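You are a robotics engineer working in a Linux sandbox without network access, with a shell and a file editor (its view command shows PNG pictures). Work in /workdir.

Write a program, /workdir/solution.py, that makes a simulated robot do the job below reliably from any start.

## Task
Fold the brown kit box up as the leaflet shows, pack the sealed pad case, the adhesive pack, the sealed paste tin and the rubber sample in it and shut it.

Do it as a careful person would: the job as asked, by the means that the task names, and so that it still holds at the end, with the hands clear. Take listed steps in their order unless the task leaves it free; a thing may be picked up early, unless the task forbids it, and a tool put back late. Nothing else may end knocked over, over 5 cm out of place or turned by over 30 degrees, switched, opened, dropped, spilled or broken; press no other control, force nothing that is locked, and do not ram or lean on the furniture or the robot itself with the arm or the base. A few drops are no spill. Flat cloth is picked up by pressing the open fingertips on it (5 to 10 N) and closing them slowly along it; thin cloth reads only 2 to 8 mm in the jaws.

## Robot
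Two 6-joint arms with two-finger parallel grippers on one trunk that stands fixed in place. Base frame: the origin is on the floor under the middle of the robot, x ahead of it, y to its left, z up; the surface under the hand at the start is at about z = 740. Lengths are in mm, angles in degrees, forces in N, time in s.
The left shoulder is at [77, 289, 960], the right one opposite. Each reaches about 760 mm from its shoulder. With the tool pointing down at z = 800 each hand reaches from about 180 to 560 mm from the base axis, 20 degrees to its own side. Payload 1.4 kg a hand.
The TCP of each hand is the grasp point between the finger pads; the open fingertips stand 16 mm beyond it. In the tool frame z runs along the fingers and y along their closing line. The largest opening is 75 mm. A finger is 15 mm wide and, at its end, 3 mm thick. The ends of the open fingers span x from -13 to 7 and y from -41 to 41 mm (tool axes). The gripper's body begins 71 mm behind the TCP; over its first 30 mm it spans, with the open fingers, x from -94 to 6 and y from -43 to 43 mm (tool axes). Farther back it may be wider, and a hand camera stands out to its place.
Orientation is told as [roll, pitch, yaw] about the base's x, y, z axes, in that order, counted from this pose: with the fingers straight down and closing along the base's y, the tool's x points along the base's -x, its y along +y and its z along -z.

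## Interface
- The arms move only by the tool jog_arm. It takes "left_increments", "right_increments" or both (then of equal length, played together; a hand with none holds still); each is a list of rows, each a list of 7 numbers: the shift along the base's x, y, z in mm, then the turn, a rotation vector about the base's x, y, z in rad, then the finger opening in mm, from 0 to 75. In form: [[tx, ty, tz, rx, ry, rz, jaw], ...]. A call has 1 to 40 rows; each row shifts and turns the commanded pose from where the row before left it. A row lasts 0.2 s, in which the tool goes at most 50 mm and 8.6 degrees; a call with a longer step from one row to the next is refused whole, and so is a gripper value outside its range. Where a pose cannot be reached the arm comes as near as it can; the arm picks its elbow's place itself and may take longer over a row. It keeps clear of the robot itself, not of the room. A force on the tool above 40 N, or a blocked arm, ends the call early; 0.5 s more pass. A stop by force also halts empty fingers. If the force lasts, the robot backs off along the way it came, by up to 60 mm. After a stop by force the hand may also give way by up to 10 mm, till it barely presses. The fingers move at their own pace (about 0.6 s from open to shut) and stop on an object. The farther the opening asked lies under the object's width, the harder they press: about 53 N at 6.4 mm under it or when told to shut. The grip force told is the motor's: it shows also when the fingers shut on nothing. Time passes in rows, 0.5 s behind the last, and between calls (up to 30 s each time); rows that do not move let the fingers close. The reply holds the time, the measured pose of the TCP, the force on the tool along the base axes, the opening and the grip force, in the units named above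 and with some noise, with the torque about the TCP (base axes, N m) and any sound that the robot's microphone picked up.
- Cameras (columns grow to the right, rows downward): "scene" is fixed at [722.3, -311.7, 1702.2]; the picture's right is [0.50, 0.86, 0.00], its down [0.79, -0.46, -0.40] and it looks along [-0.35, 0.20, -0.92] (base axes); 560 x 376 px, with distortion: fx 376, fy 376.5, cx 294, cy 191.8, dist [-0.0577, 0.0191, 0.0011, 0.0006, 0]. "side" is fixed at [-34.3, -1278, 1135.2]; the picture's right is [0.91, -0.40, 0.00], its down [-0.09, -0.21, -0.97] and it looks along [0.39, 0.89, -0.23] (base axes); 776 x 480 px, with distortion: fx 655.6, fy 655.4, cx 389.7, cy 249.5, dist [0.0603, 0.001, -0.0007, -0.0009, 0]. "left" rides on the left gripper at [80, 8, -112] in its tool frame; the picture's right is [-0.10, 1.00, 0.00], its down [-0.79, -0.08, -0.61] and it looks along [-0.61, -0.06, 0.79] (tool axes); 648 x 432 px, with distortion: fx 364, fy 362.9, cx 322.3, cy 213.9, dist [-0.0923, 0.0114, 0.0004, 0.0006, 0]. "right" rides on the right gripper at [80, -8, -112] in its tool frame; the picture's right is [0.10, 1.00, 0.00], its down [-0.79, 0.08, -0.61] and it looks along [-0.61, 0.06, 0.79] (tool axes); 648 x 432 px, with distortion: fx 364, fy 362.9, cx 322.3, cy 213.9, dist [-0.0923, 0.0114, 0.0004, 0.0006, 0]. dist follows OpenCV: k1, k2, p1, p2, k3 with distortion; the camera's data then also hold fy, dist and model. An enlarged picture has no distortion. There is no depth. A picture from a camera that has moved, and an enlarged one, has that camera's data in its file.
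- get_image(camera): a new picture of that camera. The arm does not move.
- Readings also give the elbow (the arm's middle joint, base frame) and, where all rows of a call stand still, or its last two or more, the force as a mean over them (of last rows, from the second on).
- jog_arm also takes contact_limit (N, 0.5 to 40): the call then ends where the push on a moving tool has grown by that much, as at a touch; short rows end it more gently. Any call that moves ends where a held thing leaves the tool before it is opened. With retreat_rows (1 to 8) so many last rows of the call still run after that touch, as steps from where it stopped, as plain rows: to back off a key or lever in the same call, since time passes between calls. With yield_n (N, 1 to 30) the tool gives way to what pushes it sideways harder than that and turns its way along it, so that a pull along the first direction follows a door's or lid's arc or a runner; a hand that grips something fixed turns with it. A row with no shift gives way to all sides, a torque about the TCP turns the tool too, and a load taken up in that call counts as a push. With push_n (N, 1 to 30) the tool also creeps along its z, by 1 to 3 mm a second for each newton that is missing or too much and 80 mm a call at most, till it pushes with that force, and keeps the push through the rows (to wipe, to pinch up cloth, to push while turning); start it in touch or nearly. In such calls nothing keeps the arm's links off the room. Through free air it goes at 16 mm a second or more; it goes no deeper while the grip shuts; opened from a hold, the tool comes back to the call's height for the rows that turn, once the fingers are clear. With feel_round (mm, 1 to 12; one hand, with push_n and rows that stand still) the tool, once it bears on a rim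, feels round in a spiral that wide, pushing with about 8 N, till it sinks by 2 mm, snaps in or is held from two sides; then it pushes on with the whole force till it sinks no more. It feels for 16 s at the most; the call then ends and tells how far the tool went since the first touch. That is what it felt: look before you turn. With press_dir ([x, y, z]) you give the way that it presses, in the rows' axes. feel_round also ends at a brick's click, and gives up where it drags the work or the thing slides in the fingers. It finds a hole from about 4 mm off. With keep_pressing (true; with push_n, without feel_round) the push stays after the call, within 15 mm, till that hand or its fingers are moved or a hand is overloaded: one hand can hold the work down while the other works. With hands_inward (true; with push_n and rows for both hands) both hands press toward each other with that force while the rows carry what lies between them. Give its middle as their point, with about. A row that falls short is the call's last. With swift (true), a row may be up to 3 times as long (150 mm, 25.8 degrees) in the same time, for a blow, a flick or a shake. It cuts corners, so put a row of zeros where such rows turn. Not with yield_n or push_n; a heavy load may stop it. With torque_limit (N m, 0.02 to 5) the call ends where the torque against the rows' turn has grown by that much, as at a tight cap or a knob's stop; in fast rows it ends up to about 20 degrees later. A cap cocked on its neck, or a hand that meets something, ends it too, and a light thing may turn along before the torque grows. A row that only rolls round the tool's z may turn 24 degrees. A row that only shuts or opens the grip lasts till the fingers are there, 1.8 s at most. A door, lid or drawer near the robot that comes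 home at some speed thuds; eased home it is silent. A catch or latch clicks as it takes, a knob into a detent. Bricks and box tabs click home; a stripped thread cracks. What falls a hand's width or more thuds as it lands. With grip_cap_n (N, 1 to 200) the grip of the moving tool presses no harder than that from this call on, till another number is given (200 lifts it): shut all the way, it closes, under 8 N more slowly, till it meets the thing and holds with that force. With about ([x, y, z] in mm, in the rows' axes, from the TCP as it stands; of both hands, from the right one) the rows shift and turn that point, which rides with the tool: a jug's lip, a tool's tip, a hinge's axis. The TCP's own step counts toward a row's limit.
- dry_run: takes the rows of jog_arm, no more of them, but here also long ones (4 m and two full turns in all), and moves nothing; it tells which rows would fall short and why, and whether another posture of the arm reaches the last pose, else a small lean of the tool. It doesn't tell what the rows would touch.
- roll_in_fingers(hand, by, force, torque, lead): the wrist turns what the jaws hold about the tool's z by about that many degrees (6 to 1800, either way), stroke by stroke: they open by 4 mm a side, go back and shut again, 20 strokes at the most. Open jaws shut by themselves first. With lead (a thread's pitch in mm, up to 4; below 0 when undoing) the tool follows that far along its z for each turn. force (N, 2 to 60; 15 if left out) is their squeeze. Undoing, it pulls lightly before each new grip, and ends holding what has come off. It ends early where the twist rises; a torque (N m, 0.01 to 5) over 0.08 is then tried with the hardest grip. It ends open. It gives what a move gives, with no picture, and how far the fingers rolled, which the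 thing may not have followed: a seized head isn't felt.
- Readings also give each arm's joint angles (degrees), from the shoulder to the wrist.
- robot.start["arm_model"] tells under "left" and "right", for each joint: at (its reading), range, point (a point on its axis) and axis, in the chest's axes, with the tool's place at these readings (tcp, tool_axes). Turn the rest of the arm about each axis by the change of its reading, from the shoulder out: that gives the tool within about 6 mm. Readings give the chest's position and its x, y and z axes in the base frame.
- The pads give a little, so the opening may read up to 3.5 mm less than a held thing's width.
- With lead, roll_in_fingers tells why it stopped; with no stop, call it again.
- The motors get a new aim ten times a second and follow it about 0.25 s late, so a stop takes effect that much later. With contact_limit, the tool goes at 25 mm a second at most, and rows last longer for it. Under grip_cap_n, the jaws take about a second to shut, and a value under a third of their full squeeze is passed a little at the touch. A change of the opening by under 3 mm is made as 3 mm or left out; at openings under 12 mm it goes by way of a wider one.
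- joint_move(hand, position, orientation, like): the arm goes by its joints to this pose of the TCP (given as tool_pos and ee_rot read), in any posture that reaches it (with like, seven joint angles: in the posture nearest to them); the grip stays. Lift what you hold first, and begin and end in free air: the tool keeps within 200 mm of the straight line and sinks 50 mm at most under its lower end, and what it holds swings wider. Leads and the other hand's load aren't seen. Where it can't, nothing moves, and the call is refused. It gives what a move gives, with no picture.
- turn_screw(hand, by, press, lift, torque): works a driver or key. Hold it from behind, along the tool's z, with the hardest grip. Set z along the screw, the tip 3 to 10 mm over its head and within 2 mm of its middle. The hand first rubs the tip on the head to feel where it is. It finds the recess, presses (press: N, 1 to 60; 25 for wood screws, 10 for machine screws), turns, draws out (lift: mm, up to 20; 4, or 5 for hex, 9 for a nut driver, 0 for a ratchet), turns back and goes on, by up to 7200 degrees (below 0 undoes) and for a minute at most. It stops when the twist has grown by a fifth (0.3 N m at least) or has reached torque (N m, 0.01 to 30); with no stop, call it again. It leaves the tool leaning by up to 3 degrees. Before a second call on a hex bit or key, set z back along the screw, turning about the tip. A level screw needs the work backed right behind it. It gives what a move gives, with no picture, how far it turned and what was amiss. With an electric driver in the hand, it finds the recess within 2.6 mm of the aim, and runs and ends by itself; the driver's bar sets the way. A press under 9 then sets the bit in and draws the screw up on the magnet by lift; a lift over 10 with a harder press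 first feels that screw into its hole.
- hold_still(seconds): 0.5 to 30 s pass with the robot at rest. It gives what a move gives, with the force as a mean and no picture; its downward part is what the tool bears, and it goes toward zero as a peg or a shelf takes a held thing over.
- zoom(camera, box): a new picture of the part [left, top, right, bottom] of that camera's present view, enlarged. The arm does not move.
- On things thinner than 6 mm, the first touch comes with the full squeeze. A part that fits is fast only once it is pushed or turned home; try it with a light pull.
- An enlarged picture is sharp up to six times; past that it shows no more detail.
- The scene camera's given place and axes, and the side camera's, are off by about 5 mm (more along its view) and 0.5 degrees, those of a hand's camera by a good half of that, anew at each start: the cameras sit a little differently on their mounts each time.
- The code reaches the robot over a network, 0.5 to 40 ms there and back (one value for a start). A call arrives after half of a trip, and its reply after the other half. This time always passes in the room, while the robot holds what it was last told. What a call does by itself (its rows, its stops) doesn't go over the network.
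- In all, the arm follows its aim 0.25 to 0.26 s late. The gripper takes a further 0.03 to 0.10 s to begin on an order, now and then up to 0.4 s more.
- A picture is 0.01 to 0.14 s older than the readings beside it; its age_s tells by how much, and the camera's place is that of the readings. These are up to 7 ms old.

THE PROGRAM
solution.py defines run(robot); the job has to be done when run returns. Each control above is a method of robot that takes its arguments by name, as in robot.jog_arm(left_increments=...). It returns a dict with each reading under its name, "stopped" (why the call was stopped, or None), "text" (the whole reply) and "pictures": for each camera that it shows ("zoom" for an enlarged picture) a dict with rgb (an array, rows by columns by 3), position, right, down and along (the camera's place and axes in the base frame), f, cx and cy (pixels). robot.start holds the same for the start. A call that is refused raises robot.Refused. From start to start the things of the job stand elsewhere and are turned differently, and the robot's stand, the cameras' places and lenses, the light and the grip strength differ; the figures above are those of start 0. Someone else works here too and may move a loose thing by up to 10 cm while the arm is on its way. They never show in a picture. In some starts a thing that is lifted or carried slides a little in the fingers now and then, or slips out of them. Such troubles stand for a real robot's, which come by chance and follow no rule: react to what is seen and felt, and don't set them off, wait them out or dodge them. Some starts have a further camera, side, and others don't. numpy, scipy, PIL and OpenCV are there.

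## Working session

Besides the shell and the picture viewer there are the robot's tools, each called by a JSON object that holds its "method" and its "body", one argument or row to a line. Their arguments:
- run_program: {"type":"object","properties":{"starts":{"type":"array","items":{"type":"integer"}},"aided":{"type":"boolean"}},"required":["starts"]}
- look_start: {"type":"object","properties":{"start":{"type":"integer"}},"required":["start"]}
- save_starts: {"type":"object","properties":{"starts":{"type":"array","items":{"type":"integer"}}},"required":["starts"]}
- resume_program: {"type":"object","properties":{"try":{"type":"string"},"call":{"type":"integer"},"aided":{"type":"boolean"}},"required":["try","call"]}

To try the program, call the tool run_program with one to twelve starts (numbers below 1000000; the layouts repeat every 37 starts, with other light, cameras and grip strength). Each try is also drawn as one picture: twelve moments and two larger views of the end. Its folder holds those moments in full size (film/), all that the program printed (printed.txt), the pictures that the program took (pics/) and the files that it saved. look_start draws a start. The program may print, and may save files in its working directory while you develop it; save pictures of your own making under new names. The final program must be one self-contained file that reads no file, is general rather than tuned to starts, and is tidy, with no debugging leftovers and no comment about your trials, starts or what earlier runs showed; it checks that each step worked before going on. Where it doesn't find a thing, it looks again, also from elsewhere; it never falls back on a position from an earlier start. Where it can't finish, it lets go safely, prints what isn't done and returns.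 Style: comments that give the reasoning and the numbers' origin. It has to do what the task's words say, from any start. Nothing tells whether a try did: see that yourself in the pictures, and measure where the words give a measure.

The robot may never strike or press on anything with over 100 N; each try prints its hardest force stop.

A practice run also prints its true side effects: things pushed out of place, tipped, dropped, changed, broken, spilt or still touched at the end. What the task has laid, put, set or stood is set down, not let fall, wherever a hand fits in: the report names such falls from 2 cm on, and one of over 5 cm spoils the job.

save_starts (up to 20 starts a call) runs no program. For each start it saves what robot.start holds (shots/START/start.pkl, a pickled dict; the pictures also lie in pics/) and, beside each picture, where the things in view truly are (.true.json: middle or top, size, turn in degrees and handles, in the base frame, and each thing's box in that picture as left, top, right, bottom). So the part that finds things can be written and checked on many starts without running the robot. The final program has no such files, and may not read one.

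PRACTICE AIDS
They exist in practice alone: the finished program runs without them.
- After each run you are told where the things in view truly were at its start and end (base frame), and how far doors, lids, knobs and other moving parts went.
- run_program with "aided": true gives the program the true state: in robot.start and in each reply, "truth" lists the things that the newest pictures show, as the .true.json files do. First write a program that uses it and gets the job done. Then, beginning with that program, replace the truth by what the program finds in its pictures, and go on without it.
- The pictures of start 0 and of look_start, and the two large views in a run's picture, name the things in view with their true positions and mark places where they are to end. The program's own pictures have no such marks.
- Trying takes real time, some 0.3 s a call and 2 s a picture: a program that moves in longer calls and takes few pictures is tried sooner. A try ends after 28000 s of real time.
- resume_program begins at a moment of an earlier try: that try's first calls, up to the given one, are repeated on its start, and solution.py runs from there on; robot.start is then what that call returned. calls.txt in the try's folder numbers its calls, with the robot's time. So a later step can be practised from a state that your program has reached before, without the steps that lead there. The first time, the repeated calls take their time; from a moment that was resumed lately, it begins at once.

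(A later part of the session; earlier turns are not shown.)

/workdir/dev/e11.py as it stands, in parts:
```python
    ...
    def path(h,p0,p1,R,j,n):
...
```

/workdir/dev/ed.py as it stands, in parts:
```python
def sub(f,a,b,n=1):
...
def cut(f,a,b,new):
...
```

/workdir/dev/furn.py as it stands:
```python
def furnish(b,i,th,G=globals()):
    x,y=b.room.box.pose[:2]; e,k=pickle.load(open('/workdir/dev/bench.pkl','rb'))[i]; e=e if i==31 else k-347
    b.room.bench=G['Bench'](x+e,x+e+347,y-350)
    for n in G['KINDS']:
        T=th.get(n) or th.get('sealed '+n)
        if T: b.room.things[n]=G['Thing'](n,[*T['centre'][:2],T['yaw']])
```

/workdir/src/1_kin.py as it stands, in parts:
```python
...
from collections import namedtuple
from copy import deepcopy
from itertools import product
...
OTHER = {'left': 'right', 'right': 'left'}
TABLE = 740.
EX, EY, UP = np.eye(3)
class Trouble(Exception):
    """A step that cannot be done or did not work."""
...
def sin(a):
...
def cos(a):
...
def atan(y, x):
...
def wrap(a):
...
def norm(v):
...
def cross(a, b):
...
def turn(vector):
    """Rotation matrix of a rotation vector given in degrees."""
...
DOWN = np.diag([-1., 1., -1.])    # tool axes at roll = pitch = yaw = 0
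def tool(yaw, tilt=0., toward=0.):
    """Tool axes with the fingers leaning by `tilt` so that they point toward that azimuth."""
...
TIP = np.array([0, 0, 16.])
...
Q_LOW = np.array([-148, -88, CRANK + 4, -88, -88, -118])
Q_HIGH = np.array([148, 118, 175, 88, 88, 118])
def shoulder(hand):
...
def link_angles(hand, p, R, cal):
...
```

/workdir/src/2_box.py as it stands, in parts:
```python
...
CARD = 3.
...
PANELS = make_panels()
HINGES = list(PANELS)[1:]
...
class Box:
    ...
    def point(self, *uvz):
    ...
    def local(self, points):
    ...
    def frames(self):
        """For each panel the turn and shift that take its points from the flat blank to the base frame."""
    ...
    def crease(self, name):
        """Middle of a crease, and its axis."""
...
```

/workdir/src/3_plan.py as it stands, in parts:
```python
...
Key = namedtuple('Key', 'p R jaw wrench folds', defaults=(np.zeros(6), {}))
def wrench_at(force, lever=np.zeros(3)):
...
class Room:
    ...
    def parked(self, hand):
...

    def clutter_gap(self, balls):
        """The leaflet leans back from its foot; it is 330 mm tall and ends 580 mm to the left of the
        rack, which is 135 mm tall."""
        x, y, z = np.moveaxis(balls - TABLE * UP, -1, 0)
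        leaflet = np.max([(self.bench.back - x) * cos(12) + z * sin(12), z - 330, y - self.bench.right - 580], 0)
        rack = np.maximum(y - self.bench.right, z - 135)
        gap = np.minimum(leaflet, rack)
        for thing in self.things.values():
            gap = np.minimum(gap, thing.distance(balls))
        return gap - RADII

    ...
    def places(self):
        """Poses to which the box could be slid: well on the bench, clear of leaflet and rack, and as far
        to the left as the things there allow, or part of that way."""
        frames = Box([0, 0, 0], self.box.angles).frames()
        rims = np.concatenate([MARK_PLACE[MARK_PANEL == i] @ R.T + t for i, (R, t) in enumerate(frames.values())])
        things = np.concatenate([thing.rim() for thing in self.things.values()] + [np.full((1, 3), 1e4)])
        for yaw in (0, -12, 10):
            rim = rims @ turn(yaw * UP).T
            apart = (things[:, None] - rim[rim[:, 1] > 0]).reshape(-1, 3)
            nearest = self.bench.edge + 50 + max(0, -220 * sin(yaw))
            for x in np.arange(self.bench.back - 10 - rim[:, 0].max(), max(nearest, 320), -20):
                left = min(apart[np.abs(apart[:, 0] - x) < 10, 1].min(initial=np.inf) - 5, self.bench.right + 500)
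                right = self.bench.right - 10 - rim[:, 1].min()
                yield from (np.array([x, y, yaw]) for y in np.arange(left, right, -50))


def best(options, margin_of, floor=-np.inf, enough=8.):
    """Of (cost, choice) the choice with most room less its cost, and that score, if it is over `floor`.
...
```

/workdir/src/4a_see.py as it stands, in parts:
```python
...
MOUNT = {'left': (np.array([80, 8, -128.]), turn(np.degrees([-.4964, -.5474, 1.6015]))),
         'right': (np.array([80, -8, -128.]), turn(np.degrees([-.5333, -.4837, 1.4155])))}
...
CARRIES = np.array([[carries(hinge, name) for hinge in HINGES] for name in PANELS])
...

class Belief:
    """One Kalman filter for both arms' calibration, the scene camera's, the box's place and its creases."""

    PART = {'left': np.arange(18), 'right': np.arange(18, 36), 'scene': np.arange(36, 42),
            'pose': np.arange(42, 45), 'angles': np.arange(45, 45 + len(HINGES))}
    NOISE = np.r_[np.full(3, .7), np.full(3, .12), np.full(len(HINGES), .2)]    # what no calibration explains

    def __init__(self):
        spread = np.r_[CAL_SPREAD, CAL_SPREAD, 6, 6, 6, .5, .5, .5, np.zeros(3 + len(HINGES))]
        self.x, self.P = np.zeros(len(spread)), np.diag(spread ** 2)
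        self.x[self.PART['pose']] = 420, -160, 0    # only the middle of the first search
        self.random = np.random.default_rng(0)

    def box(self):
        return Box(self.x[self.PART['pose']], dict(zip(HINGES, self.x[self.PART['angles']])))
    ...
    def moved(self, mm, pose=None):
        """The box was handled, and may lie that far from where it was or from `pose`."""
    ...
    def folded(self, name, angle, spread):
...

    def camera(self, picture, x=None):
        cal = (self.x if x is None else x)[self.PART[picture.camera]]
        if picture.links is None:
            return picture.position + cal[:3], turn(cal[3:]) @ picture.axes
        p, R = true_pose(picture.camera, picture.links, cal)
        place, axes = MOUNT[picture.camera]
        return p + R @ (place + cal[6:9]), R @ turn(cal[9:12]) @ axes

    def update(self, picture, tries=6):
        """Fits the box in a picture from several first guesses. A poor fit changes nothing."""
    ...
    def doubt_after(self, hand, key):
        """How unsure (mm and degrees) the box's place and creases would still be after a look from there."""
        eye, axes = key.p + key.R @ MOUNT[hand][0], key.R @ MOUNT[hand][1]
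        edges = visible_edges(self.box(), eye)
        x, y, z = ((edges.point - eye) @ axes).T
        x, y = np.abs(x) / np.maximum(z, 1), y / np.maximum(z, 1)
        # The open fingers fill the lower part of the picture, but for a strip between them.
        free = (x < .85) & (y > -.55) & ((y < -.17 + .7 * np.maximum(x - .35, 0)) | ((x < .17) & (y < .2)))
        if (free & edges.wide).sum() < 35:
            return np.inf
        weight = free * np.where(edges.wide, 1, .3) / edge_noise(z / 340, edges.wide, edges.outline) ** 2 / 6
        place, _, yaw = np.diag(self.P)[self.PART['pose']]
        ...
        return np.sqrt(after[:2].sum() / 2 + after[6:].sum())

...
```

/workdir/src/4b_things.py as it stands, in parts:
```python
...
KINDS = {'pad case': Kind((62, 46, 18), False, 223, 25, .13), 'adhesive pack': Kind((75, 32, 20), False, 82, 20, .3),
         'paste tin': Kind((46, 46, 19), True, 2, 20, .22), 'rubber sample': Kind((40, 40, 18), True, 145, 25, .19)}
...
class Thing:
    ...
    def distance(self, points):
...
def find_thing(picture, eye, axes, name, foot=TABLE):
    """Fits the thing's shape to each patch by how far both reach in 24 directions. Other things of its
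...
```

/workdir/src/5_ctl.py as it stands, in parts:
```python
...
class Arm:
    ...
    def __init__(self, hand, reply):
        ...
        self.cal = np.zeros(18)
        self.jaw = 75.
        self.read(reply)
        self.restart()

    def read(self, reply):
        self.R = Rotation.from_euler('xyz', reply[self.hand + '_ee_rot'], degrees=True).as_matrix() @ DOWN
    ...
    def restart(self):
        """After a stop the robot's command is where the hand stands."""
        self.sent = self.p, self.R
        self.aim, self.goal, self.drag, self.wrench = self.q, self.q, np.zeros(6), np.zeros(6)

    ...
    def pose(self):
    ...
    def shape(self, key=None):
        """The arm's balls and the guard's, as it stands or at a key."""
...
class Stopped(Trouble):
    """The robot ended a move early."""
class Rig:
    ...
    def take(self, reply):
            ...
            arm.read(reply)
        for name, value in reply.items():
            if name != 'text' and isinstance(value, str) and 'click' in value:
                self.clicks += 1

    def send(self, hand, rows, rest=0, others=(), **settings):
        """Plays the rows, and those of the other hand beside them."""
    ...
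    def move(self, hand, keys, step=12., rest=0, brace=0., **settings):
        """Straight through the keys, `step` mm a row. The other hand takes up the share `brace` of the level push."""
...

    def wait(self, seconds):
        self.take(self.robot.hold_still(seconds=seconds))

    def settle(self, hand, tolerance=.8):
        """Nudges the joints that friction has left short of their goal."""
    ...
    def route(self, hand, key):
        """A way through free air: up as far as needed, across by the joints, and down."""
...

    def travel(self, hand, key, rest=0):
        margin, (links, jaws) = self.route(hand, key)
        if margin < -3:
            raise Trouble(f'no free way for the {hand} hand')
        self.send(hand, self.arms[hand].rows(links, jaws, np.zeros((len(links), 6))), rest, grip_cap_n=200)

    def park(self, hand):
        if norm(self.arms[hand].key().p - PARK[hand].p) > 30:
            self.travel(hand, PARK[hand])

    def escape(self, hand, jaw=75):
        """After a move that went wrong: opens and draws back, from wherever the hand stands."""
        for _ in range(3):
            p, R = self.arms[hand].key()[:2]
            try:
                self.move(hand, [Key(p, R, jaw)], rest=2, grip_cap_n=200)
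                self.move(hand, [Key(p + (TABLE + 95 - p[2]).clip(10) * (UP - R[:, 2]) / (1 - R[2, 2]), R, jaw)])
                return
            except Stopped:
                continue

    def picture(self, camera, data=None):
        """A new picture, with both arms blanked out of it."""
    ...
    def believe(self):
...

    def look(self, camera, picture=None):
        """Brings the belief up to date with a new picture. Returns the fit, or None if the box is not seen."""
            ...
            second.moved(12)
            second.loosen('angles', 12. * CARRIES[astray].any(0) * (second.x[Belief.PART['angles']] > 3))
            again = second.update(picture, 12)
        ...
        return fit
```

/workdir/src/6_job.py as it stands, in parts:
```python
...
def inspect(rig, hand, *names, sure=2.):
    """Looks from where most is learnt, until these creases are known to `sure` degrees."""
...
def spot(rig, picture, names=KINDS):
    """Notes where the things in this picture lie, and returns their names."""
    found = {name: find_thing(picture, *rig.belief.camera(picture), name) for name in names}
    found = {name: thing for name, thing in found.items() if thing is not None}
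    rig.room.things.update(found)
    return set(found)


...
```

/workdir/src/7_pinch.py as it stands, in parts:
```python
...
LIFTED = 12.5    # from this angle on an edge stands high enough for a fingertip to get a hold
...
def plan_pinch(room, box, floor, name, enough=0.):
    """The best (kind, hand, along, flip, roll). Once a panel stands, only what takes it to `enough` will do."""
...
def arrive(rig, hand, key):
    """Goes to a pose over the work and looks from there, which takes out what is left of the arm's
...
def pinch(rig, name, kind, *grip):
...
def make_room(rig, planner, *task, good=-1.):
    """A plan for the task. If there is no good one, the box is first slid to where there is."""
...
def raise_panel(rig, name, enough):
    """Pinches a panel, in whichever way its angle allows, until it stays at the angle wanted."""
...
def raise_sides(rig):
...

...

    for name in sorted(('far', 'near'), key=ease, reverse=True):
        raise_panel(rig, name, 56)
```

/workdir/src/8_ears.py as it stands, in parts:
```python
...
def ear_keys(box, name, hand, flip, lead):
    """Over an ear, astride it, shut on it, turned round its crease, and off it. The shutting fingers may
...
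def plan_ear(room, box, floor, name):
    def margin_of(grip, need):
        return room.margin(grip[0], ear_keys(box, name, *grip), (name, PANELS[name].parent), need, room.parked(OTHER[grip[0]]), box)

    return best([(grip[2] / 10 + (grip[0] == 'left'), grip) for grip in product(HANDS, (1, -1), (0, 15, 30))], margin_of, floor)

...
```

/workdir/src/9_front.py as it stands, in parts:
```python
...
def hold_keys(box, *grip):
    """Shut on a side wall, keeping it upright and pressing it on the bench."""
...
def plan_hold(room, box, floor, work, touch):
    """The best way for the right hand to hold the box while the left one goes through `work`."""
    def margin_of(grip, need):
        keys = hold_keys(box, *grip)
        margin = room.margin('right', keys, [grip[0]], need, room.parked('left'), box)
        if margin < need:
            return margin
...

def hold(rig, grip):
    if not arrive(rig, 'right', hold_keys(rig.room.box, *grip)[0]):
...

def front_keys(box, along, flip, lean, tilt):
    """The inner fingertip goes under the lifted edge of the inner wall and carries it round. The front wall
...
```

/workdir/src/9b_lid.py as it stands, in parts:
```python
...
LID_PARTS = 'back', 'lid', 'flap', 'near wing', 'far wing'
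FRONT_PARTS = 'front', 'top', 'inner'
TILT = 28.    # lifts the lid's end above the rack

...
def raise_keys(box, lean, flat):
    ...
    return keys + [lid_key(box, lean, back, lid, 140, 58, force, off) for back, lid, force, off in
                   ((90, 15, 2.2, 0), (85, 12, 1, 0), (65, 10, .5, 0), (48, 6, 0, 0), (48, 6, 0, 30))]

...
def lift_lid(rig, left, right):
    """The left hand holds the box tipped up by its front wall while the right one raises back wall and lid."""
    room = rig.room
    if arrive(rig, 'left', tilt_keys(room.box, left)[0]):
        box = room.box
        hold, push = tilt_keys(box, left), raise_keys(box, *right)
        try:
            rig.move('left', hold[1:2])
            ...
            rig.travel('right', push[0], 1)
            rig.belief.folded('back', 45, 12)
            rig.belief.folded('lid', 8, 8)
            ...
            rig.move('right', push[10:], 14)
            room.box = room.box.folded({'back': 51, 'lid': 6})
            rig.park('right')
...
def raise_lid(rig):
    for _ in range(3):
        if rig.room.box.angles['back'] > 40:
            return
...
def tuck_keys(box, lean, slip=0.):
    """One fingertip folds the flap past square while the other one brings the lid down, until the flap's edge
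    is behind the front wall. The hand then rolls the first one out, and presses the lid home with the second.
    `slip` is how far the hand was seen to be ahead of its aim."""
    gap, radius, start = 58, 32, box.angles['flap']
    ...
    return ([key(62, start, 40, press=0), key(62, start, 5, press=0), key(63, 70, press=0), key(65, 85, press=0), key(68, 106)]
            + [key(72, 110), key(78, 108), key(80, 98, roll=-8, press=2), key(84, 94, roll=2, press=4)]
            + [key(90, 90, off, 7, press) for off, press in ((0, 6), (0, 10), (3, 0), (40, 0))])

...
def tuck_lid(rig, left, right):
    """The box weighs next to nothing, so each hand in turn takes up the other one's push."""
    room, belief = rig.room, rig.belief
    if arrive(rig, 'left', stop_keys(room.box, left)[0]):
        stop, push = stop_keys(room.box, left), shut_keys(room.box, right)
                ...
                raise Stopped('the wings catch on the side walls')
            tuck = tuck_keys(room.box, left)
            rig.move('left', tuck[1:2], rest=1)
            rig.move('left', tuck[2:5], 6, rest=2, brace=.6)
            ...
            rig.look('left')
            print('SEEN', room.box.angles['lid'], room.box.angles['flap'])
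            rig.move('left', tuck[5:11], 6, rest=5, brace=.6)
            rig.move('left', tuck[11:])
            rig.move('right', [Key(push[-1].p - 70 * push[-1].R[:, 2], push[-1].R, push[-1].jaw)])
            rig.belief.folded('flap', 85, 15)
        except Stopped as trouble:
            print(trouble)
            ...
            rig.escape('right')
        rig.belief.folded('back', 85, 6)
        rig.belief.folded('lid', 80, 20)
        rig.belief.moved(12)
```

```bash
cd /workdir; cp -r src old/src_0630; python3 - <<'E'
import sys; sys.path.insert(0,'dev')
from ed import *
# ---- seeing
sub('src/4a_see.py',"""        self.random = np.random.default_rng(0)
""","""        self.random = np.random.default_rng(0)
        self.loose = np.ones(len(HINGES), bool)
""")
sub('src/4a_see.py',"""    def camera(self, picture, x=None):""","""    def locked(self, *names):
        \"\"\"These creases are held square by the tabs from now on.\"\"\"
        for name in names:
            self.folded(name, 89.5, .2)
            self.loose[HINGES.index(name)] = False

    def camera(self, picture, x=None):""")
sub('src/4a_see.py',"""        x, y, z = ((edges.point - eye) @ axes).T
        x, y = np.abs(x) / np.maximum(z, 1), y / np.maximum(z, 1)
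        # The open fingers fill the lower part of the picture, but for a strip between them.
        free = (x < .85) & (y > -.55) & ((y < -.17 + .7 * np.maximum(x - .35, 0)) | ((x < .17) & (y < .2)))
""","""        free, z = in_sight((edges.point - eye) @ axes), (edges.point - eye) @ axes[:, 2]
""")
sub('src/4a_see.py',"""class Belief:""","""def in_sight(points):
    \"\"\"Which points (in a hand camera's axes) it sees. The open fingers fill the lower part of the
    picture, but for a strip between them.\"\"\"
    x, y = np.abs(points[:, 0]) / np.maximum(points[:, 2], 1), points[:, 1] / np.maximum(points[:, 2], 1)
    return (x < .85) & (y > -.55) & ((y < -.17 + .7 * np.maximum(x - .35, 0)) | ((x < .17) & (y < .2)))


class Belief:""")
sub('src/5_ctl.py',"12. * CARRIES[astray].any(0) *","12. * CARRIES[astray].any(0) * second.loose *")
# ---- stops
sub('src/5_ctl.py',"""        self.jaw = 75.
        self.read(reply)
        self.restart()
""","""        self.jaw = 75.
        self.read(reply)
        self.restart()
        self.adrift = False
""")
sub('src/5_ctl.py',"""        \"\"\"After a stop the robot's command is where the hand stands.\"\"\"
        self.sent = self.p, self.R
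""","""        \"\"\"After a stop the robot's command is where the hand stands, give or take a few mm.\"\"\"
        self.sent, self.adrift = (self.p, self.R), True
""")
sub('src/5_ctl.py',"""        for name, value in reply.items():
            if name != 'text' and isinstance(value, str) and 'click' in value:
                self.clicks += 1
""","""        self.clicks += 'click' in (reply.get('heard') or '')
""")
cut('src/5_ctl.py',"    def travel(self","    def park(","""    def travel(self, hand, key, rest=0):
        arm = self.arms[hand]
        for _ in range(3):
            margin, (links, jaws) = self.route(hand, key)
            if margin < -3:
                self.escape(hand)
                continue
            try:
                self.send(hand, arm.rows(links, jaws, np.zeros((len(links), 6))), rest, grip_cap_n=200)
            except Stopped as stop:
                print(stop)
                if norm(arm.key().p - key.p) > 15:
                    continue
            if arm.adrift:    # only a move by the joints sets the command outright
                p, R = arm.sent
                self.take(self.robot.joint_move(hand=hand, position=(p - R @ TIP).tolist(), like=list(self.reply[hand + '_joint angles']),
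                                                orientation=Rotation.from_matrix(R @ DOWN).as_euler('xyz', degrees=True).tolist()))
                arm.adrift = False
            return
        raise Trouble(f'no free way for the {hand} hand')

""")
sub('src/5_ctl.py',"""    def wait(self, seconds):""","""    def insist(self, hand, key, *pace, **settings):
        \"\"\"Card that gives way between the fingers is reported as a lost load; the move then goes on.\"\"\"
        for _ in range(3):
            try:
                return self.move(hand, [key], *pace, **settings)
            except Stopped as stop:
                print(stop)
                if 'held thing' not in str(stop):
                    raise

    def wait(self, seconds):""")
# ---- overhang
sub('src/8_ears.py',"""        return room.margin(grip[0], ear_keys(box, name, *grip), (name, PANELS[name].parent), need, room.parked(OTHER[grip[0]]), box)

""","""        return min(box.crease(wall)[0][0] - room.bench.edge - 6,
                   room.margin(grip[0], ear_keys(box, name, *grip), (name, wall), need, room.parked(OTHER[grip[0]]), box))

    wall = PANELS[name].parent
""")
sub('src/8_ears.py',"""    room = rig.room
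    for _ in range(10):""","""    room = rig.room
    raise_panel(rig, 'top', LIFTED)    # the ears would be in the way later
    for _ in range(10):""")
sub('src/7_pinch.py',"""        raise_panel(rig, name, 56)
""","""        raise_panel(rig, name, 56)
    for name in ('far', 'near'):
        raise_panel(rig, name, 77)


def fold_wings(rig):
    \"\"\"Wings and flap are creased while the lid still lies on the bench, which backs it.\"\"\"
    room, wanted = rig.room, {'near wing': 85, 'far wing': 85, 'flap': 35}
    for _ in range(14):
        left = [name for name in wanted if room.box.angles[name] < wanted[name]]
        if not left:
            return
        name = max(left, key=lambda name: plan_pinch(room, room.box, -99, name, wanted[name])[1])
        pinch(rig, name, *make_room(rig, plan_pinch, name, wanted[name]))
    raise Trouble('the wings or the flap do not stay folded')
""")
# ---- front
sub('src/9_front.py',"""        margin = room.margin('right', keys, [grip[0]], need, room.parked('left'), box)
""","""        margin = min(box.crease(grip[0])[0][0] - room.bench.edge - 6, room.margin('right', keys, [grip[0]], need, room.parked('left'), box))
""")
cut('src/9_front.py',"def hold(rig","def front_keys(","")
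cut('src/9_front.py',"def front_keys(",None,'''FRONT_PARTS = 'front', 'top', 'inner', 'near front ear', 'far front ear'


def front_keys(box, along, flip, lean, tilt):
    """The inner fingertip goes under the lifted edge of the inner wall and carries it round. The front wall
    has the longer lever and rises first. A hard push close to the creases then bends the stiffer, outer one.
    The other finger comes behind the front wall, and the two roll the inner wall over the ears and squeeze it flat."""
    u, v = box.axes[:, 0], box.axes[:, 1]
    start = [box.angles[name] for name in FRONT_PARTS[:3]]

    def key(front, top, inner, radius, roll, gap, force, outward=0., inward=0., off=0.):
        folds = {'front': front, 'top': top, 'inner': inner}
        R, t = box.folded(folds).frames()['inner']
        tip = t + R @ [along, PANELS['inner'].pivot[1] + radius, -off]
        turned = turn(-roll * u) @ turn(lean * v)
        y, z = turned @ v, -turned @ UP
        gap = (88 - box.local(tip)[1]) / cos(roll) if gap is None else gap
        return Key(tip + gap / 2 * y, np.stack([flip * cross(y, z), flip * y, z], 1), gap,
                   wrench_at(R @ [0, outward, force], -gap / 2 * y) + wrench_at(-inward * v, gap / 2 * y), folds)

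    def level(out, height, push=0.):
        return key(*start, 0, tilt, 0, 0)._replace(p=box.point(along, out, height), wrench=wrench_at(push * (UP - v)))

    if sum(start) < 130:
        (_, foot, under), (_, edge, high) = (box.local(key(*start, radius, tilt, 0, 0).p) for radius in (7, 50))
        edge, under = max(edge, foot + 10), max(under, 9)
        low = np.clip(high - 9, 4, under)
        keys = [level(edge + 45, 65), level(edge + 14, low + 2), level(edge - 4, low), level(foot + 2, under, 2)]
        #       front top inner radius roll gap force outward inward off
        rows = [(12, 30, 4, 10, tilt, 0, 3.2, .5, .5, 2), (30, 28, 2, 10, tilt, 0, 4.5, .5, 0, 2),
                (55, 28, 2, 10, tilt, 0, 4, .3, 0, 2), (85, 28, 2, 10, tilt, 15, 3.5, 0, 0, 1),
                (87, 55, 6, 10, 30, 30, 11, -2.5), (87, 80, 10, 10, 25, 34, 17, -2), (87, 94, 13, 10, 22, 34, 19),
                (89, 75, 6, 12, 25, 34, 6), (89, 70, 6, 30, 25, None, 4, 2, 2), (89, 85, 22, 30, 12, None, 9)]
        keys += [key(*row) for row in rows if row[0] > start[0] + 5 and sum(row[:3]) > sum(start)]
    else:    # rolled over already, and sprung back
        keys = [key(*start, 30, 20, 70, 0, 0, 0, off) for off in (40, 3)] + [key(89, *start[1:], 30, 12, None, 1, 0, 3)]
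    keys += [key(89, *row) for row in ((85, 55, 30, 0, None, 7, 3, 7), (85, 80, 30, 0, None, 7, 4, 9), (88, 92, 30, 0, None, 7, 4, 9))]
    shut = keys[-1]._replace(jaw=6, wrench=wrench_at(-1 * v - 10 * UP))
    free = Key(shut.p, shut.R, 35, folds=shut.folds)
    return keys + [shut, free, free._replace(p=free.p + 60 * UP)]


def strip_keys(box, along, lean, roll, spin):
    """The flat of the shut fingertips on the strip between the two creases. The tabs stand in their slots'
    mouths; they click home at about 10 N, and 26 N levels the strip."""
    R, p = box.axes @ turn(roll * EX) @ turn(lean * EY) @ tool(spin), box.point(along, 79.5, 57.5)
    return [Key(p - 40 * R[:, 2], R, 0), Key(p + 6 * UP, R, 0)] + [Key(p, R, 0, wrench_at(-force * UP)) for force in (3, 26)]


def plan_front(room, box, floor, name):
    def left_margin(grip, need):
        work = front_keys(box, *grip)
        margin = min(box.point(grip[0], 83, 0)[0] - room.bench.edge - 6, room.margin('left', work, FRONT_PARTS, need, room.parked('right'), box))
        if margin < need:
            return margin
        left, up = room.arms['left'].shape(work[-3]), box.folded(work[-3].folds)

        def press_margin(press, need):
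            return min(box.point(press[0], 83, 0)[0] - room.bench.edge - 6,
                       room.margin('right', strip_keys(box, *press), FRONT_PARTS + ('near', 'far'), need, left, up))

        side = -np.sign(grip[0])
        press, first = best([(abs(lean - 10) / 10 + abs(roll - 10) / 10, (side * 72, side * lean, roll, spin))
                             for lean, roll, spin in product((0, 10, 20), (10, 20), (-90, 90))], press_margin)
        pin, second = plan_hold(room, box, -np.inf, work, FRONT_PARTS) if press else (None, -np.inf)
        others[grip] = pin, press
        return min(margin, 4 + min(first, second))

    others = {}
    grip, score = best([(abs(grip[0] + 30) / 30 + abs(grip[2] + 15) / 8 + (grip[1] < 0), grip)
                        for grip in product((-30, -45, 40), (1, -1), (0, -15, -28), [42])], left_margin, floor)
    return grip and (grip, *others[grip]), score


def roll_front(rig, grip, pin, press):
    """The right hand holds a side wall upright, as a stop for the front wall, while the left one rolls the
    inner wall over. Then the left one keeps it there while the right one presses the tabs home."""
    room, left = rig.room, rig.arms['left']
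    if arrive(rig, 'right', hold_keys(room.box, *pin)[0]):
        hold = hold_keys(room.box, *pin)
        try:
            rig.move('right', hold[1:2])
            rig.move('right', hold[2:4], 4, rest=3)
            if not 1 < rig.arms['right'].gap < 5:
                raise Stopped('the side wall was not caught')
            rig.move('right', hold[4:])
            rig.belief.folded(pin[0], 89, 2)
            rig.belief.moved(3)
            rig.believe()
            rig.travel('left', front_keys(room.box, *grip)[0], 1)
            rig.look('left')
            keys = front_keys(room.box, *grip)
            for name, angle in zip(FRONT_PARTS, (45, 45, 45, 88, 88)):
                rig.belief.folded(name, angle, 3 if 'ear' in name else 20)
            for key in keys[1:-2]:
                rig.insist('left', key, 6, rest=2)
                if rig.arms['right'].adrift and not rig.arms['right'].wrench.any():
                    rig.move('right', hold[4:])
                if norm(key.wrench[:3]) > 18:
                    rig.wait(5)
            if not 7 < left.gap < 12:
                raise Stopped('the inner wall did not go down')
            rig.move('right', hold[3:4])
            rig.move('right', hold[1:2], 6, rest=1)
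            rig.move('right', hold[:1])
            for name, angle in zip(FRONT_PARTS + ('near', 'far'), (90, 72, 108, 89, 89, 88.5, 88.5)):
                rig.belief.folded(name, angle, 1.5)
            rig.belief.moved(6)
            rig.believe()
            rig.travel('right', strip_keys(room.box, *press)[0], 1)
            rig.look('right')
            push = strip_keys(room.box, *press)
            rig.move('right', push[1:2], 6, rest=1)
            rig.settle('right')
            rig.move('right', push[2:], 4, rest=2)
            for jaw in (9.5, 13, 35):
                rig.insist('left', Key(*left.key()[:2], jaw), rest=3)
            rig.move('right', push[2::-1], 8)
            rig.move('left', keys[-1:])
        except Stopped as stop:
            print(stop)
            rig.escape('left')
            rig.escape('right')
        if not rig.clicks:
            for name, angle in zip(FRONT_PARTS[:3], (50, 48, 55)):
                rig.belief.folded(name, angle, 18)
            for name in ('near', 'far'):
                rig.belief.folded(name, 84, 4)
        rig.belief.moved(8)
        rig.believe()
    rig.park('right')
    inspect(rig, 'left', 'front', sure=3)


def fold_front(rig):
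    for _ in range(4):
        if rig.clicks and rig.room.box.angles['front'] > 84:
            return rig.belief.locked(*FRONT_PARTS, 'near', 'far')
        rig.clicks = 0
        roll_front(rig, *make_room(rig, plan_front, 'front wall'))
    raise Trouble('the tabs do not catch in their slots')
''')
# ---- lid
sub('src/9b_lid.py',"FRONT_PARTS = 'front', 'top', 'inner'\n","")
sub('src/9b_lid.py',"rig.belief.folded('back', 45, 12)","rig.belief.folded('back', 40, 10)")
sub('src/9b_lid.py',"{'back': 51, 'lid': 6}","{'back': 40, 'lid': 6}")
sub('src/9b_lid.py',"((90, 15, 2.2, 0), (85, 12, 1, 0), (65, 10, .5, 0), (48, 6, 0, 0), (48, 6, 0, 30))","((90, 15, 2.2, 0), (85, 12, 1, 0), (60, 10, .5, 0), (40, 6, 0, 0), (40, 6, 0, 25))")
sub('src/9b_lid.py',"if rig.room.box.angles['back'] > 40:","if rig.room.box.angles['back'] > 30:")
sub('src/9b_lid.py',"[key(90, 90, off, 7, press) for off, press in ((0, 6), (0, 10), (3, 0), (40, 0))]","[key(90, 90, off, 7, press) for off, press in ((2, 4), (5, 0), (40, 0))]")
sub('src/9b_lid.py',"key(84, 94, roll=2, press=4)","key(84, 94, roll=2, press=3)")
sub('src/9b_lid.py',"""            print('SEEN', room.box.angles['lid'], room.box.angles['flap'])
            rig.move('left', tuck[5:11], 6, rest=5, brace=.6)
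            rig.move('left', tuck[11:])
""","""            slip = np.clip(room.box.angles['flap'] - 104, -16, 16) * .4    # a degree is 0.56 mm at the fingertip
            tuck = tuck_keys(box, left, slip)
            rig.move('left', tuck[5:10], 6, rest=5, brace=.6)
            rig.move('left', tuck[10:])
""")
sub('src/9b_lid.py',"""            tuck = tuck_keys(room.box, left)
""","""            box = room.box
            tuck = tuck_keys(box, left)
""")
sub('src/9b_lid.py',"""            rig.belief.folded('flap', 85, 15)
""","")
sub('src/9b_lid.py',"""        rig.belief.folded('back', 85, 6)
        rig.belief.folded('lid', 80, 20)
        rig.belief.moved(12)
""","""        for name, angle, spread in (('back', 86, 4), ('lid', 85, 14), ('flap', 75, 20)):
            rig.belief.folded(name, angle, spread)
        rig.belief.moved(10)
        rig.believe()
    rig.park('left')
    inspect(rig, 'right', 'back', 'lid')


def shut_lid(rig):
    \"\"\"With its flap anywhere but inside, the lid springs up by 15 degrees or more.\"\"\"
    for _ in range(5):
        tuck_lid(rig, *make_room(rig, plan_shut, 'lid'))
        if rig.room.box.angles['back'] > 82 and rig.room.box.angles['back'] + rig.room.box.angles['lid'] > 174:
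            return
    raise Trouble('the lid does not stay shut')
""")
sub('src/9b_lid.py',"room, belief = rig.room, rig.belief\n    if arrive(rig, 'left', stop","room = rig.room\n    if arrive(rig, 'left', stop")
sub('src/9b_lid.py',"`slip` is how far the hand was seen to be ahead of its aim.","`slip` shifts all that toward the front wall.")
E
cat > src/9c_pack.py <<'E'


# ---------------------------------------------------------------- packing

FLOOR = TABLE + CARD
# Wings, flap and back ears come down along the walls; this much of the floor (least and most u, v) stays free.
FREE = np.array([[-84, -81], [84, 72]])
CELLS = (40, -40), (-40, -40), (40, 29), (-40, 29)    # the hardest to reach first
SQUEEZE = 10.    # holds many times a thing's weight, and spares a light carton
CARRY = 72.    # clears the walls, which are 56 mm high
TILTS = 15, 25, 5, 35, -10, 42, -22, 48


def room_inside(box, thing):
    rim = box.local(thing.rim())[:, :2]
    return min((rim - FREE[0]).min(), (FREE[1] - rim).min())


def azimuth_of(hand, point):
    return atan(*(point - shoulder(hand))[1::-1])


def round_thing(thing, azimuth, tilt, jaw, up=0.):
    """The fingertips low on either side of a thing. The hand tilts only about the fingers' closing line."""
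    R = tool(azimuth, tilt, azimuth)
    height = thing.middle[2] - thing.size[2] / 2 + 4 + 6 * abs(sin(tilt)) + up
    return Key((thing.middle + 5 * R[:, 2]) * [1, 1, 0] + height * UP, R, jaw)


def pick_keys(thing, azimuth, tilt, width):
    wide = min(75, width + 26)
    over = round_thing(thing, azimuth, tilt, 75, 20)
    return [over._replace(p=over.p - 60 * over.R[:, 2])] + [round_thing(thing, azimuth, tilt, jaw, up) for jaw, up in
                                                            ((wide, 26), (wide, 0), (width, 0), (width, CARRY))]


def put_keys(thing, azimuth, tilt, width):
    keys = [round_thing(thing, azimuth, tilt, jaw, up) for jaw, up in ((width, CARRY), (width, 10), (width, -1), (width + 10, 0), (width + 10, CARRY))]
    keys[2] = keys[2]._replace(wrench=wrench_at(-2 * UP))
    return keys


def ways_round(hand, thing):
    """(cost, azimuth of the hand, the thing's turn in it, its width between the fingers). The shutting
    fingers turn a square thing that they meet a little askew."""
    ahead, (length, width, _) = azimuth_of(hand, thing.middle), thing.size
    if KINDS[thing.name].round:
        return [(abs(spin) / 45, ahead + spin, 0, width) for spin in (0, 30, -30, 60, -60, 90, -90, 110, -110)]
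    ways = [(thing.pose[2] - twist + skew, twist, length if twist % 180 else width, skew)
            for twist in (0, 90, 180, 270) for skew in (0, 12, -12, 24, -24)]
    return [(abs(wrap(azimuth - ahead)) / 45 + abs(skew) / 4 + 2 * (across > 50), azimuth, twist, across) for azimuth, twist, across, skew in ways
            if abs(wrap(azimuth - ahead)) < 115 and across + abs(skew) / 3 < 65]


def plan_put(room, box, hand, name, tilt, twist, width, spots):
    """The best of these (cost, x, y, height) for setting a thing down, as (thing there, azimuth)."""
    def margin_of(put, need):
        thing = put[0]
        margin = min([other.distance(thing.rim()).min() - 3 for other in room.things.values()] + [np.inf])
        if thing.middle[2] - thing.size[2] / 2 > TABLE + 1:
            margin = min(margin, room_inside(box, thing) - 3)
        return margin if margin < need else min(margin, room.margin(hand, put_keys(*put, tilt, width), (), need, room.parked(OTHER[hand]), box))

    options = []
    for cost, *place, foot in spots:
        ahead = azimuth_of(hand, np.array([*place, foot]))
        for azimuth in box.pose[2] + np.arange(0, 360, 22.5):
            spin = abs(wrap(azimuth - ahead))
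            if spin < (115 if foot > TABLE else 25):
                options.append((cost + spin / 60, (Thing(name, [*place, azimuth + twist], foot), azimuth)))
    return best(options, margin_of)


def free_cells(room, box):
    cells = [box.point(*cell, CARD) for cell in CELLS]
    return [(2 * i, *cell) for i, cell in enumerate(cells) if all(norm((thing.middle - cell)[:2]) > 38 for thing in room.things.values())]


def free_spots(room, box):
    """Places on the bench, near the left arm and clear of everything, at which to take a thing anew."""
    spots = [np.array([x, y, TABLE]) for x in np.arange(room.bench.edge + 50, room.bench.back - 50, 40) for y in box.pose[1] + np.arange(170, 500, 40)]
    return [(abs(norm((spot - shoulder('left'))[:2]) - 440) / 30, *spot) for spot in spots
            if all(thing.distance(spot) > 60 for thing in room.things.values())]


def plan_carry(room, thing, spots):
    """The best (hand, tilt, width, azimuth at the thing, thing at its goal, azimuth there)."""
    def margin_of(way, need):
        hand, tilt, azimuth, twist, width = way
        pick = pick_keys(thing, azimuth, tilt, width)
        margin = room.margin(hand, pick, (), need, room.parked(OTHER[hand]))
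        if margin < need:
            return margin
        if (hand, tilt, twist) not in puts:
            puts[hand, tilt, twist] = plan_put(room, room.box, hand, thing.name, tilt, twist, width, spots)
        put, score = puts[hand, tilt, twist]
        if put is None:
            return -np.inf
        return min(margin, 8 + score / 2 - 4, room.margin(hand, [pick[-1], put_keys(*put, tilt, width)[0]], (), need, room.parked(OTHER[hand])))

    puts = {}
    way = best([(cost + abs(tilt - 15) / 12 + 2 * (hand == 'right'), (hand, tilt, *grip))
                for hand in HANDS for tilt in TILTS for cost, *grip in ways_round(hand, thing)], margin_of)[0]
    if way is not None:
        hand, tilt, azimuth, twist, width = way
        return hand, tilt, width, azimuth, *puts[hand, tilt, twist][0]
    return None


def plan_cells(room, box, floor, name):
    """Whether the left hand gets at every free cell."""
    def score_of(cell):
        return max(plan_put(room, box, 'left', 'paste tin', tilt, 0, 46, [(0, *cell[1:])])[1] - abs(tilt - 15) / 12 for tilt in (15, 30))

    score = 8.
    for cell in free_cells(room, box):
        score = min(score, score_of(cell))
        if score <= floor:
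            return None, floor
    return True, score


def view_of(rig, thing):
    """A hand and a pose from which its camera sees the whole thing, over the walls if it is in the box."""
    room, box, views = rig.room, rig.room.box, []
    rim = np.r_[thing.rim(1), thing.rim(-.5)]
    for hand in HANDS:
        arm, (place, axes) = rig.arms[hand], MOUNT[hand]
        for dx, dy, z, spin, tilt, side in rig.belief.random.uniform([-200, -150, 70, -110, 0, 0], [100, 150, 240, 110, 40, 360], (700, 6)):
            p = thing.middle + [dx, dy, z]
            key = Key(p, tool(azimuth_of(hand, p) + spin, tilt, side), 75)
            eye = key.p + key.R @ place
            if in_sight((np.r_[rim, 1.6 * rim - .6 * thing.middle] - eye) @ key.R @ axes).all():
                at_brim = box.local(rim + (eye - rim) * ((TABLE + 56 - rim[:, 2:]) / (eye[2] - rim[:, 2:])))
                hidden = (np.abs(at_brim[:, :2] + [0, 3]) > [88, 80]).any(1).mean() * (room_inside(box, thing) > -30)
                q, slack = link_angles(hand, key.p, key.R, arm.cal)
                if slack > 15 and (q > Q_LOW + 8).all() and (q < Q_HIGH - 8).all():
                    views.append((norm(eye - thing.middle) + 2000 * hidden + np.abs(q - arm.goal).max() + 60 * (hand == 'right'), hand, key))
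    for _, hand, key in sorted(views, key=lambda view: view[0]):
        if room.margin(hand, [key], need=15, other=room.parked(OTHER[hand])) > 15:
            return hand, key
    return None, None


def locate(rig, name):
    """Looks where the thing should be, then with the scene camera, then all over the bench and the box."""
    def seen_from(hand, key):
        if key is None:
            return False
        rig.park(OTHER[hand])
        rig.travel(hand, key, 1)
        picture = rig.picture(hand)
        rig.glance(picture)
        return name in spot(rig, picture, [name])

    room = rig.room
    if name in room.things and seen_from(*view_of(rig, room.things[name])):
        return room.things[name]
    for hand in HANDS:
        rig.park(hand)
    rig.look('scene')
    if name in spot(rig, rig.picture('scene')):
        seen_from(*view_of(rig, room.things[name]))
        return room.things[name]
    places = [room.box.point(*cell, 0)[:2] for cell in CELLS]
    places += [(room.bench.edge + x, room.box.pose[1] + y) for y in (170, 320, 470) for x in (70, 220, 370)]
    for place in places:
        if seen_from(*view_of(rig, Thing(name, [*place, 0]))):
            return room.things[name]
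    raise Trouble(f'the {name} is not to be seen')


def carry(rig, thing, hand, tilt, width, azimuth, goal, goal_azimuth):
    """Takes the thing and sets it down at its goal. Returns where it should be now."""
    room, arm = rig.room, rig.arms[hand]

    def check():
        if abs(arm.gap + 1 - width) > 6:
            raise Stopped(f'the {thing.name} is not in the fingers')

    rig.park(OTHER[hand])
    room.things[thing.name] = thing
    rig.travel(hand, pick_keys(thing, azimuth, tilt, width)[0], 1)
    picture = rig.picture(hand)
    if not spot(rig, picture, [thing.name]) and room_inside(room.box, thing) < -30:
        return thing
    seen = room.things.pop(thing.name)
    twist = 0 if KINDS[thing.name].round else wrap(2 * (seen.pose[2] - thing.pose[2])) / 2
    if norm(seen.middle - thing.middle) > 15 or abs(twist) > 12:
        return seen
    pick, planned, there = pick_keys(seen, azimuth + twist, tilt, width), room.box, seen
    try:
        rig.move(hand, pick[1:2], 16, rest=1)
        rig.move(hand, pick[2:3], 8, rest=1)
        rig.settle(hand)
        arm.jaw = 0
        rig.move(hand, [pick[3]._replace(jaw=0)], rest=6, grip_cap_n=SQUEEZE)
        check()
        rig.move(hand, [pick[4]._replace(jaw=0)])
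        check()
        there = Thing(thing.name, (seen.pose + goal.pose) / 2)
        rig.move(hand, [put_keys(goal, goal_azimuth, tilt, width)[0]._replace(jaw=0)], 16, rest=1)
        check()
        rig.belief.moved(2)
        rig.glance(rig.picture(hand))
        there = goal
        if room_inside(planned, goal) > -30:
            there = Thing(thing.name, [*room.box.point(*planned.local(goal.middle))[:2], goal.pose[2]], FLOOR)
        put = put_keys(there, goal_azimuth, tilt, width)
        rig.move(hand, [put[1]._replace(jaw=0)], 8, rest=1)
        rig.settle(hand, 1.5)
        rig.move(hand, [put[2]._replace(jaw=0)], 3, rest=2)
        arm.jaw = put[3].jaw
        rig.move(hand, put[3:4], rest=3)
        rig.move(hand, put[4:], 10)
    except Stopped as stop:
        print(stop)
        set_down(rig, hand, width)
    return there


def set_down(rig, hand, width):
    """Lowers what the hand may still hold until it stands, and only then lets go."""
    arm = rig.arms[hand]
    p, R = arm.key()[:2]
    if arm.jaw == 0 and arm.gap > 10:
        with suppress(Stopped):
            rig.move(hand, [Key(p * [1, 1, 0] + (TABLE + 8) * UP, R, 0)], 5, contact_limit=6)
    rig.escape(hand, min(75, width + 10))


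def pack(rig):
    room = rig.room
    spot(rig, rig.picture('scene'), [name for name in KINDS if name not in room.things])
    make_room(rig, plan_cells, 'packing')
    for name in KINDS:
        for _ in range(7):
            thing = locate(rig, name) if name not in room.things or room_inside(room.box, room.things[name]) > -30 or _ else room.things[name]
            if room_inside(room.box, thing) > 0:
                break
            del room.things[name]
            plan = plan_carry(room, thing, free_cells(room, room.box)) or plan_carry(room, thing, free_spots(room, room.box))
            room.things[name] = carry(rig, thing, *plan) if plan else thing
            if not plan:
                raise Trouble(f'the {name} is out of reach')
        else:
            raise Trouble(f'the {name} does not get into the box')
E
cat > src/9z_run.py <<'E'


# ---------------------------------------------------------------- the job

STEPS = (('find the blank', survey), ('raise the side walls', raise_sides), ('fold the ears in', fold_ears),
         ('roll the front wall over', fold_front), ('fold the wings and the flap', fold_wings),
         ('raise the lid', raise_lid), ('pack the four things', pack), ('shut the lid', shut_lid))


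def clear_hands(rig):
    for hand in HANDS:
        with suppress(Trouble, rig.robot.Refused):
            if rig.arms[hand].jaw < 75 or rig.arms[hand].wrench.any():
                rig.escape(hand)
    for hand in HANDS:
        with suppress(Trouble, rig.robot.Refused):
            rig.park(hand)


def attempt(rig, step):
    """Each step starts from what it sees, so one that went wrong can be begun again. Returns the last trouble."""
    for _ in range(3):
        try:
            return step(rig)
        except (Trouble, rig.robot.Refused) as error:
            print('trouble:', error)
            trouble = error
            clear_hands(rig)
            rig.belief.moved(10)
            rig.look('scene')
    return trouble


def run(robot):
    rig = Rig(robot)
    for i, (_, step) in enumerate(STEPS):
        trouble = attempt(rig, step)
        if trouble:
            print(f'Stopped: {trouble}. Not done:', ', '.join(name for name, _ in STEPS[i:]))
            return
    clear_hands(rig)
    print('The box is folded, packed and shut.')
E
python3 - <<'E'
import sys; sys.path.insert(0,'/workdir/dev')
from ed import *
sub('src/1_kin.py',"from copy import","from contextlib import suppress\nfrom copy import")
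sub('src/5_ctl.py',"""    def look(self, camera, picture=None):""","""    def glance(self, picture):
        \"\"\"Learns what it can from a picture that may show little of the box.\"\"\"
        self.belief.update(picture, 2)
        self.believe()

    def look(self, camera, picture=None):""")
sub('src/6_job.py',"""    found = {name: find_thing(picture, *rig.belief.camera(picture), name) for name in names}
    found = {name: thing for name, thing in found.items() if thing is not None}
    rig.room.things.update(found)
    return set(found)
""","""    found = set()
    for name in names:
        thing = find_thing(picture, *rig.belief.camera(picture), name)
        if thing is not None:
            if np.abs(rig.room.box.local(thing.middle)).max() < 85:    # it stands on the box's floor
                thing = find_thing(picture, *rig.belief.camera(picture), name, TABLE + CARD) or thing
            rig.room.things[name] = thing
            found.add(name)
    return found
""")
sub('src/3_plan.py',"things = np.concatenate([thing.rim() for thing in self.things.values()] + [np.full((1, 3), 1e4)])",
"things = np.concatenate([thing.rim() for thing in self.outside()] + [np.full((1, 3), 1e4)])")
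sub('src/3_plan.py',"""    def clutter_gap(self""","""    def outside(self):
        return [thing for thing in self.things.values() if np.abs(self.box.local(thing.middle)).max() > 85]

    def clutter_gap(self""")
E
cat dev/furn.py dev/tl.py
```

```text
def furnish(b,i,th,G=globals()):
    x,y=b.room.box.pose[:2]; e,k=pickle.load(open('/workdir/dev/bench.pkl','rb'))[i]; e=e if i==31 else k-347
    b.room.bench=G['Bench'](x+e,x+e+347,y-350)
    for n in G['KINDS']:
        T=th.get(n) or th.get('sealed '+n)
        if T: b.room.things[n]=G['Thing'](n,[*T['centre'][:2],T['yaw']])
import pickle,json,glob,numpy as np,cv2,sys
sys.path.insert(0,'/workdir/dev')
def load(i):
    s=pickle.load(open(f'/workdir/shots/{i}/start.pkl','rb')); th={}
    for f in glob.glob(f'/workdir/shots/{i}/pics/*.true.json'):
        for t in json.load(open(f))['things']: th[t['name']]=t
    return s,th
def boxpose(th):
    b=th['brown kit box']; c=np.array(b['centre'][:2])
    d=np.array(th['brown kit box wall top']['centre'][:2])-np.array(th['brown kit box back wall']['centre'][:2])
    return c,np.arctan2(d[1],d[0])-np.pi/2
```

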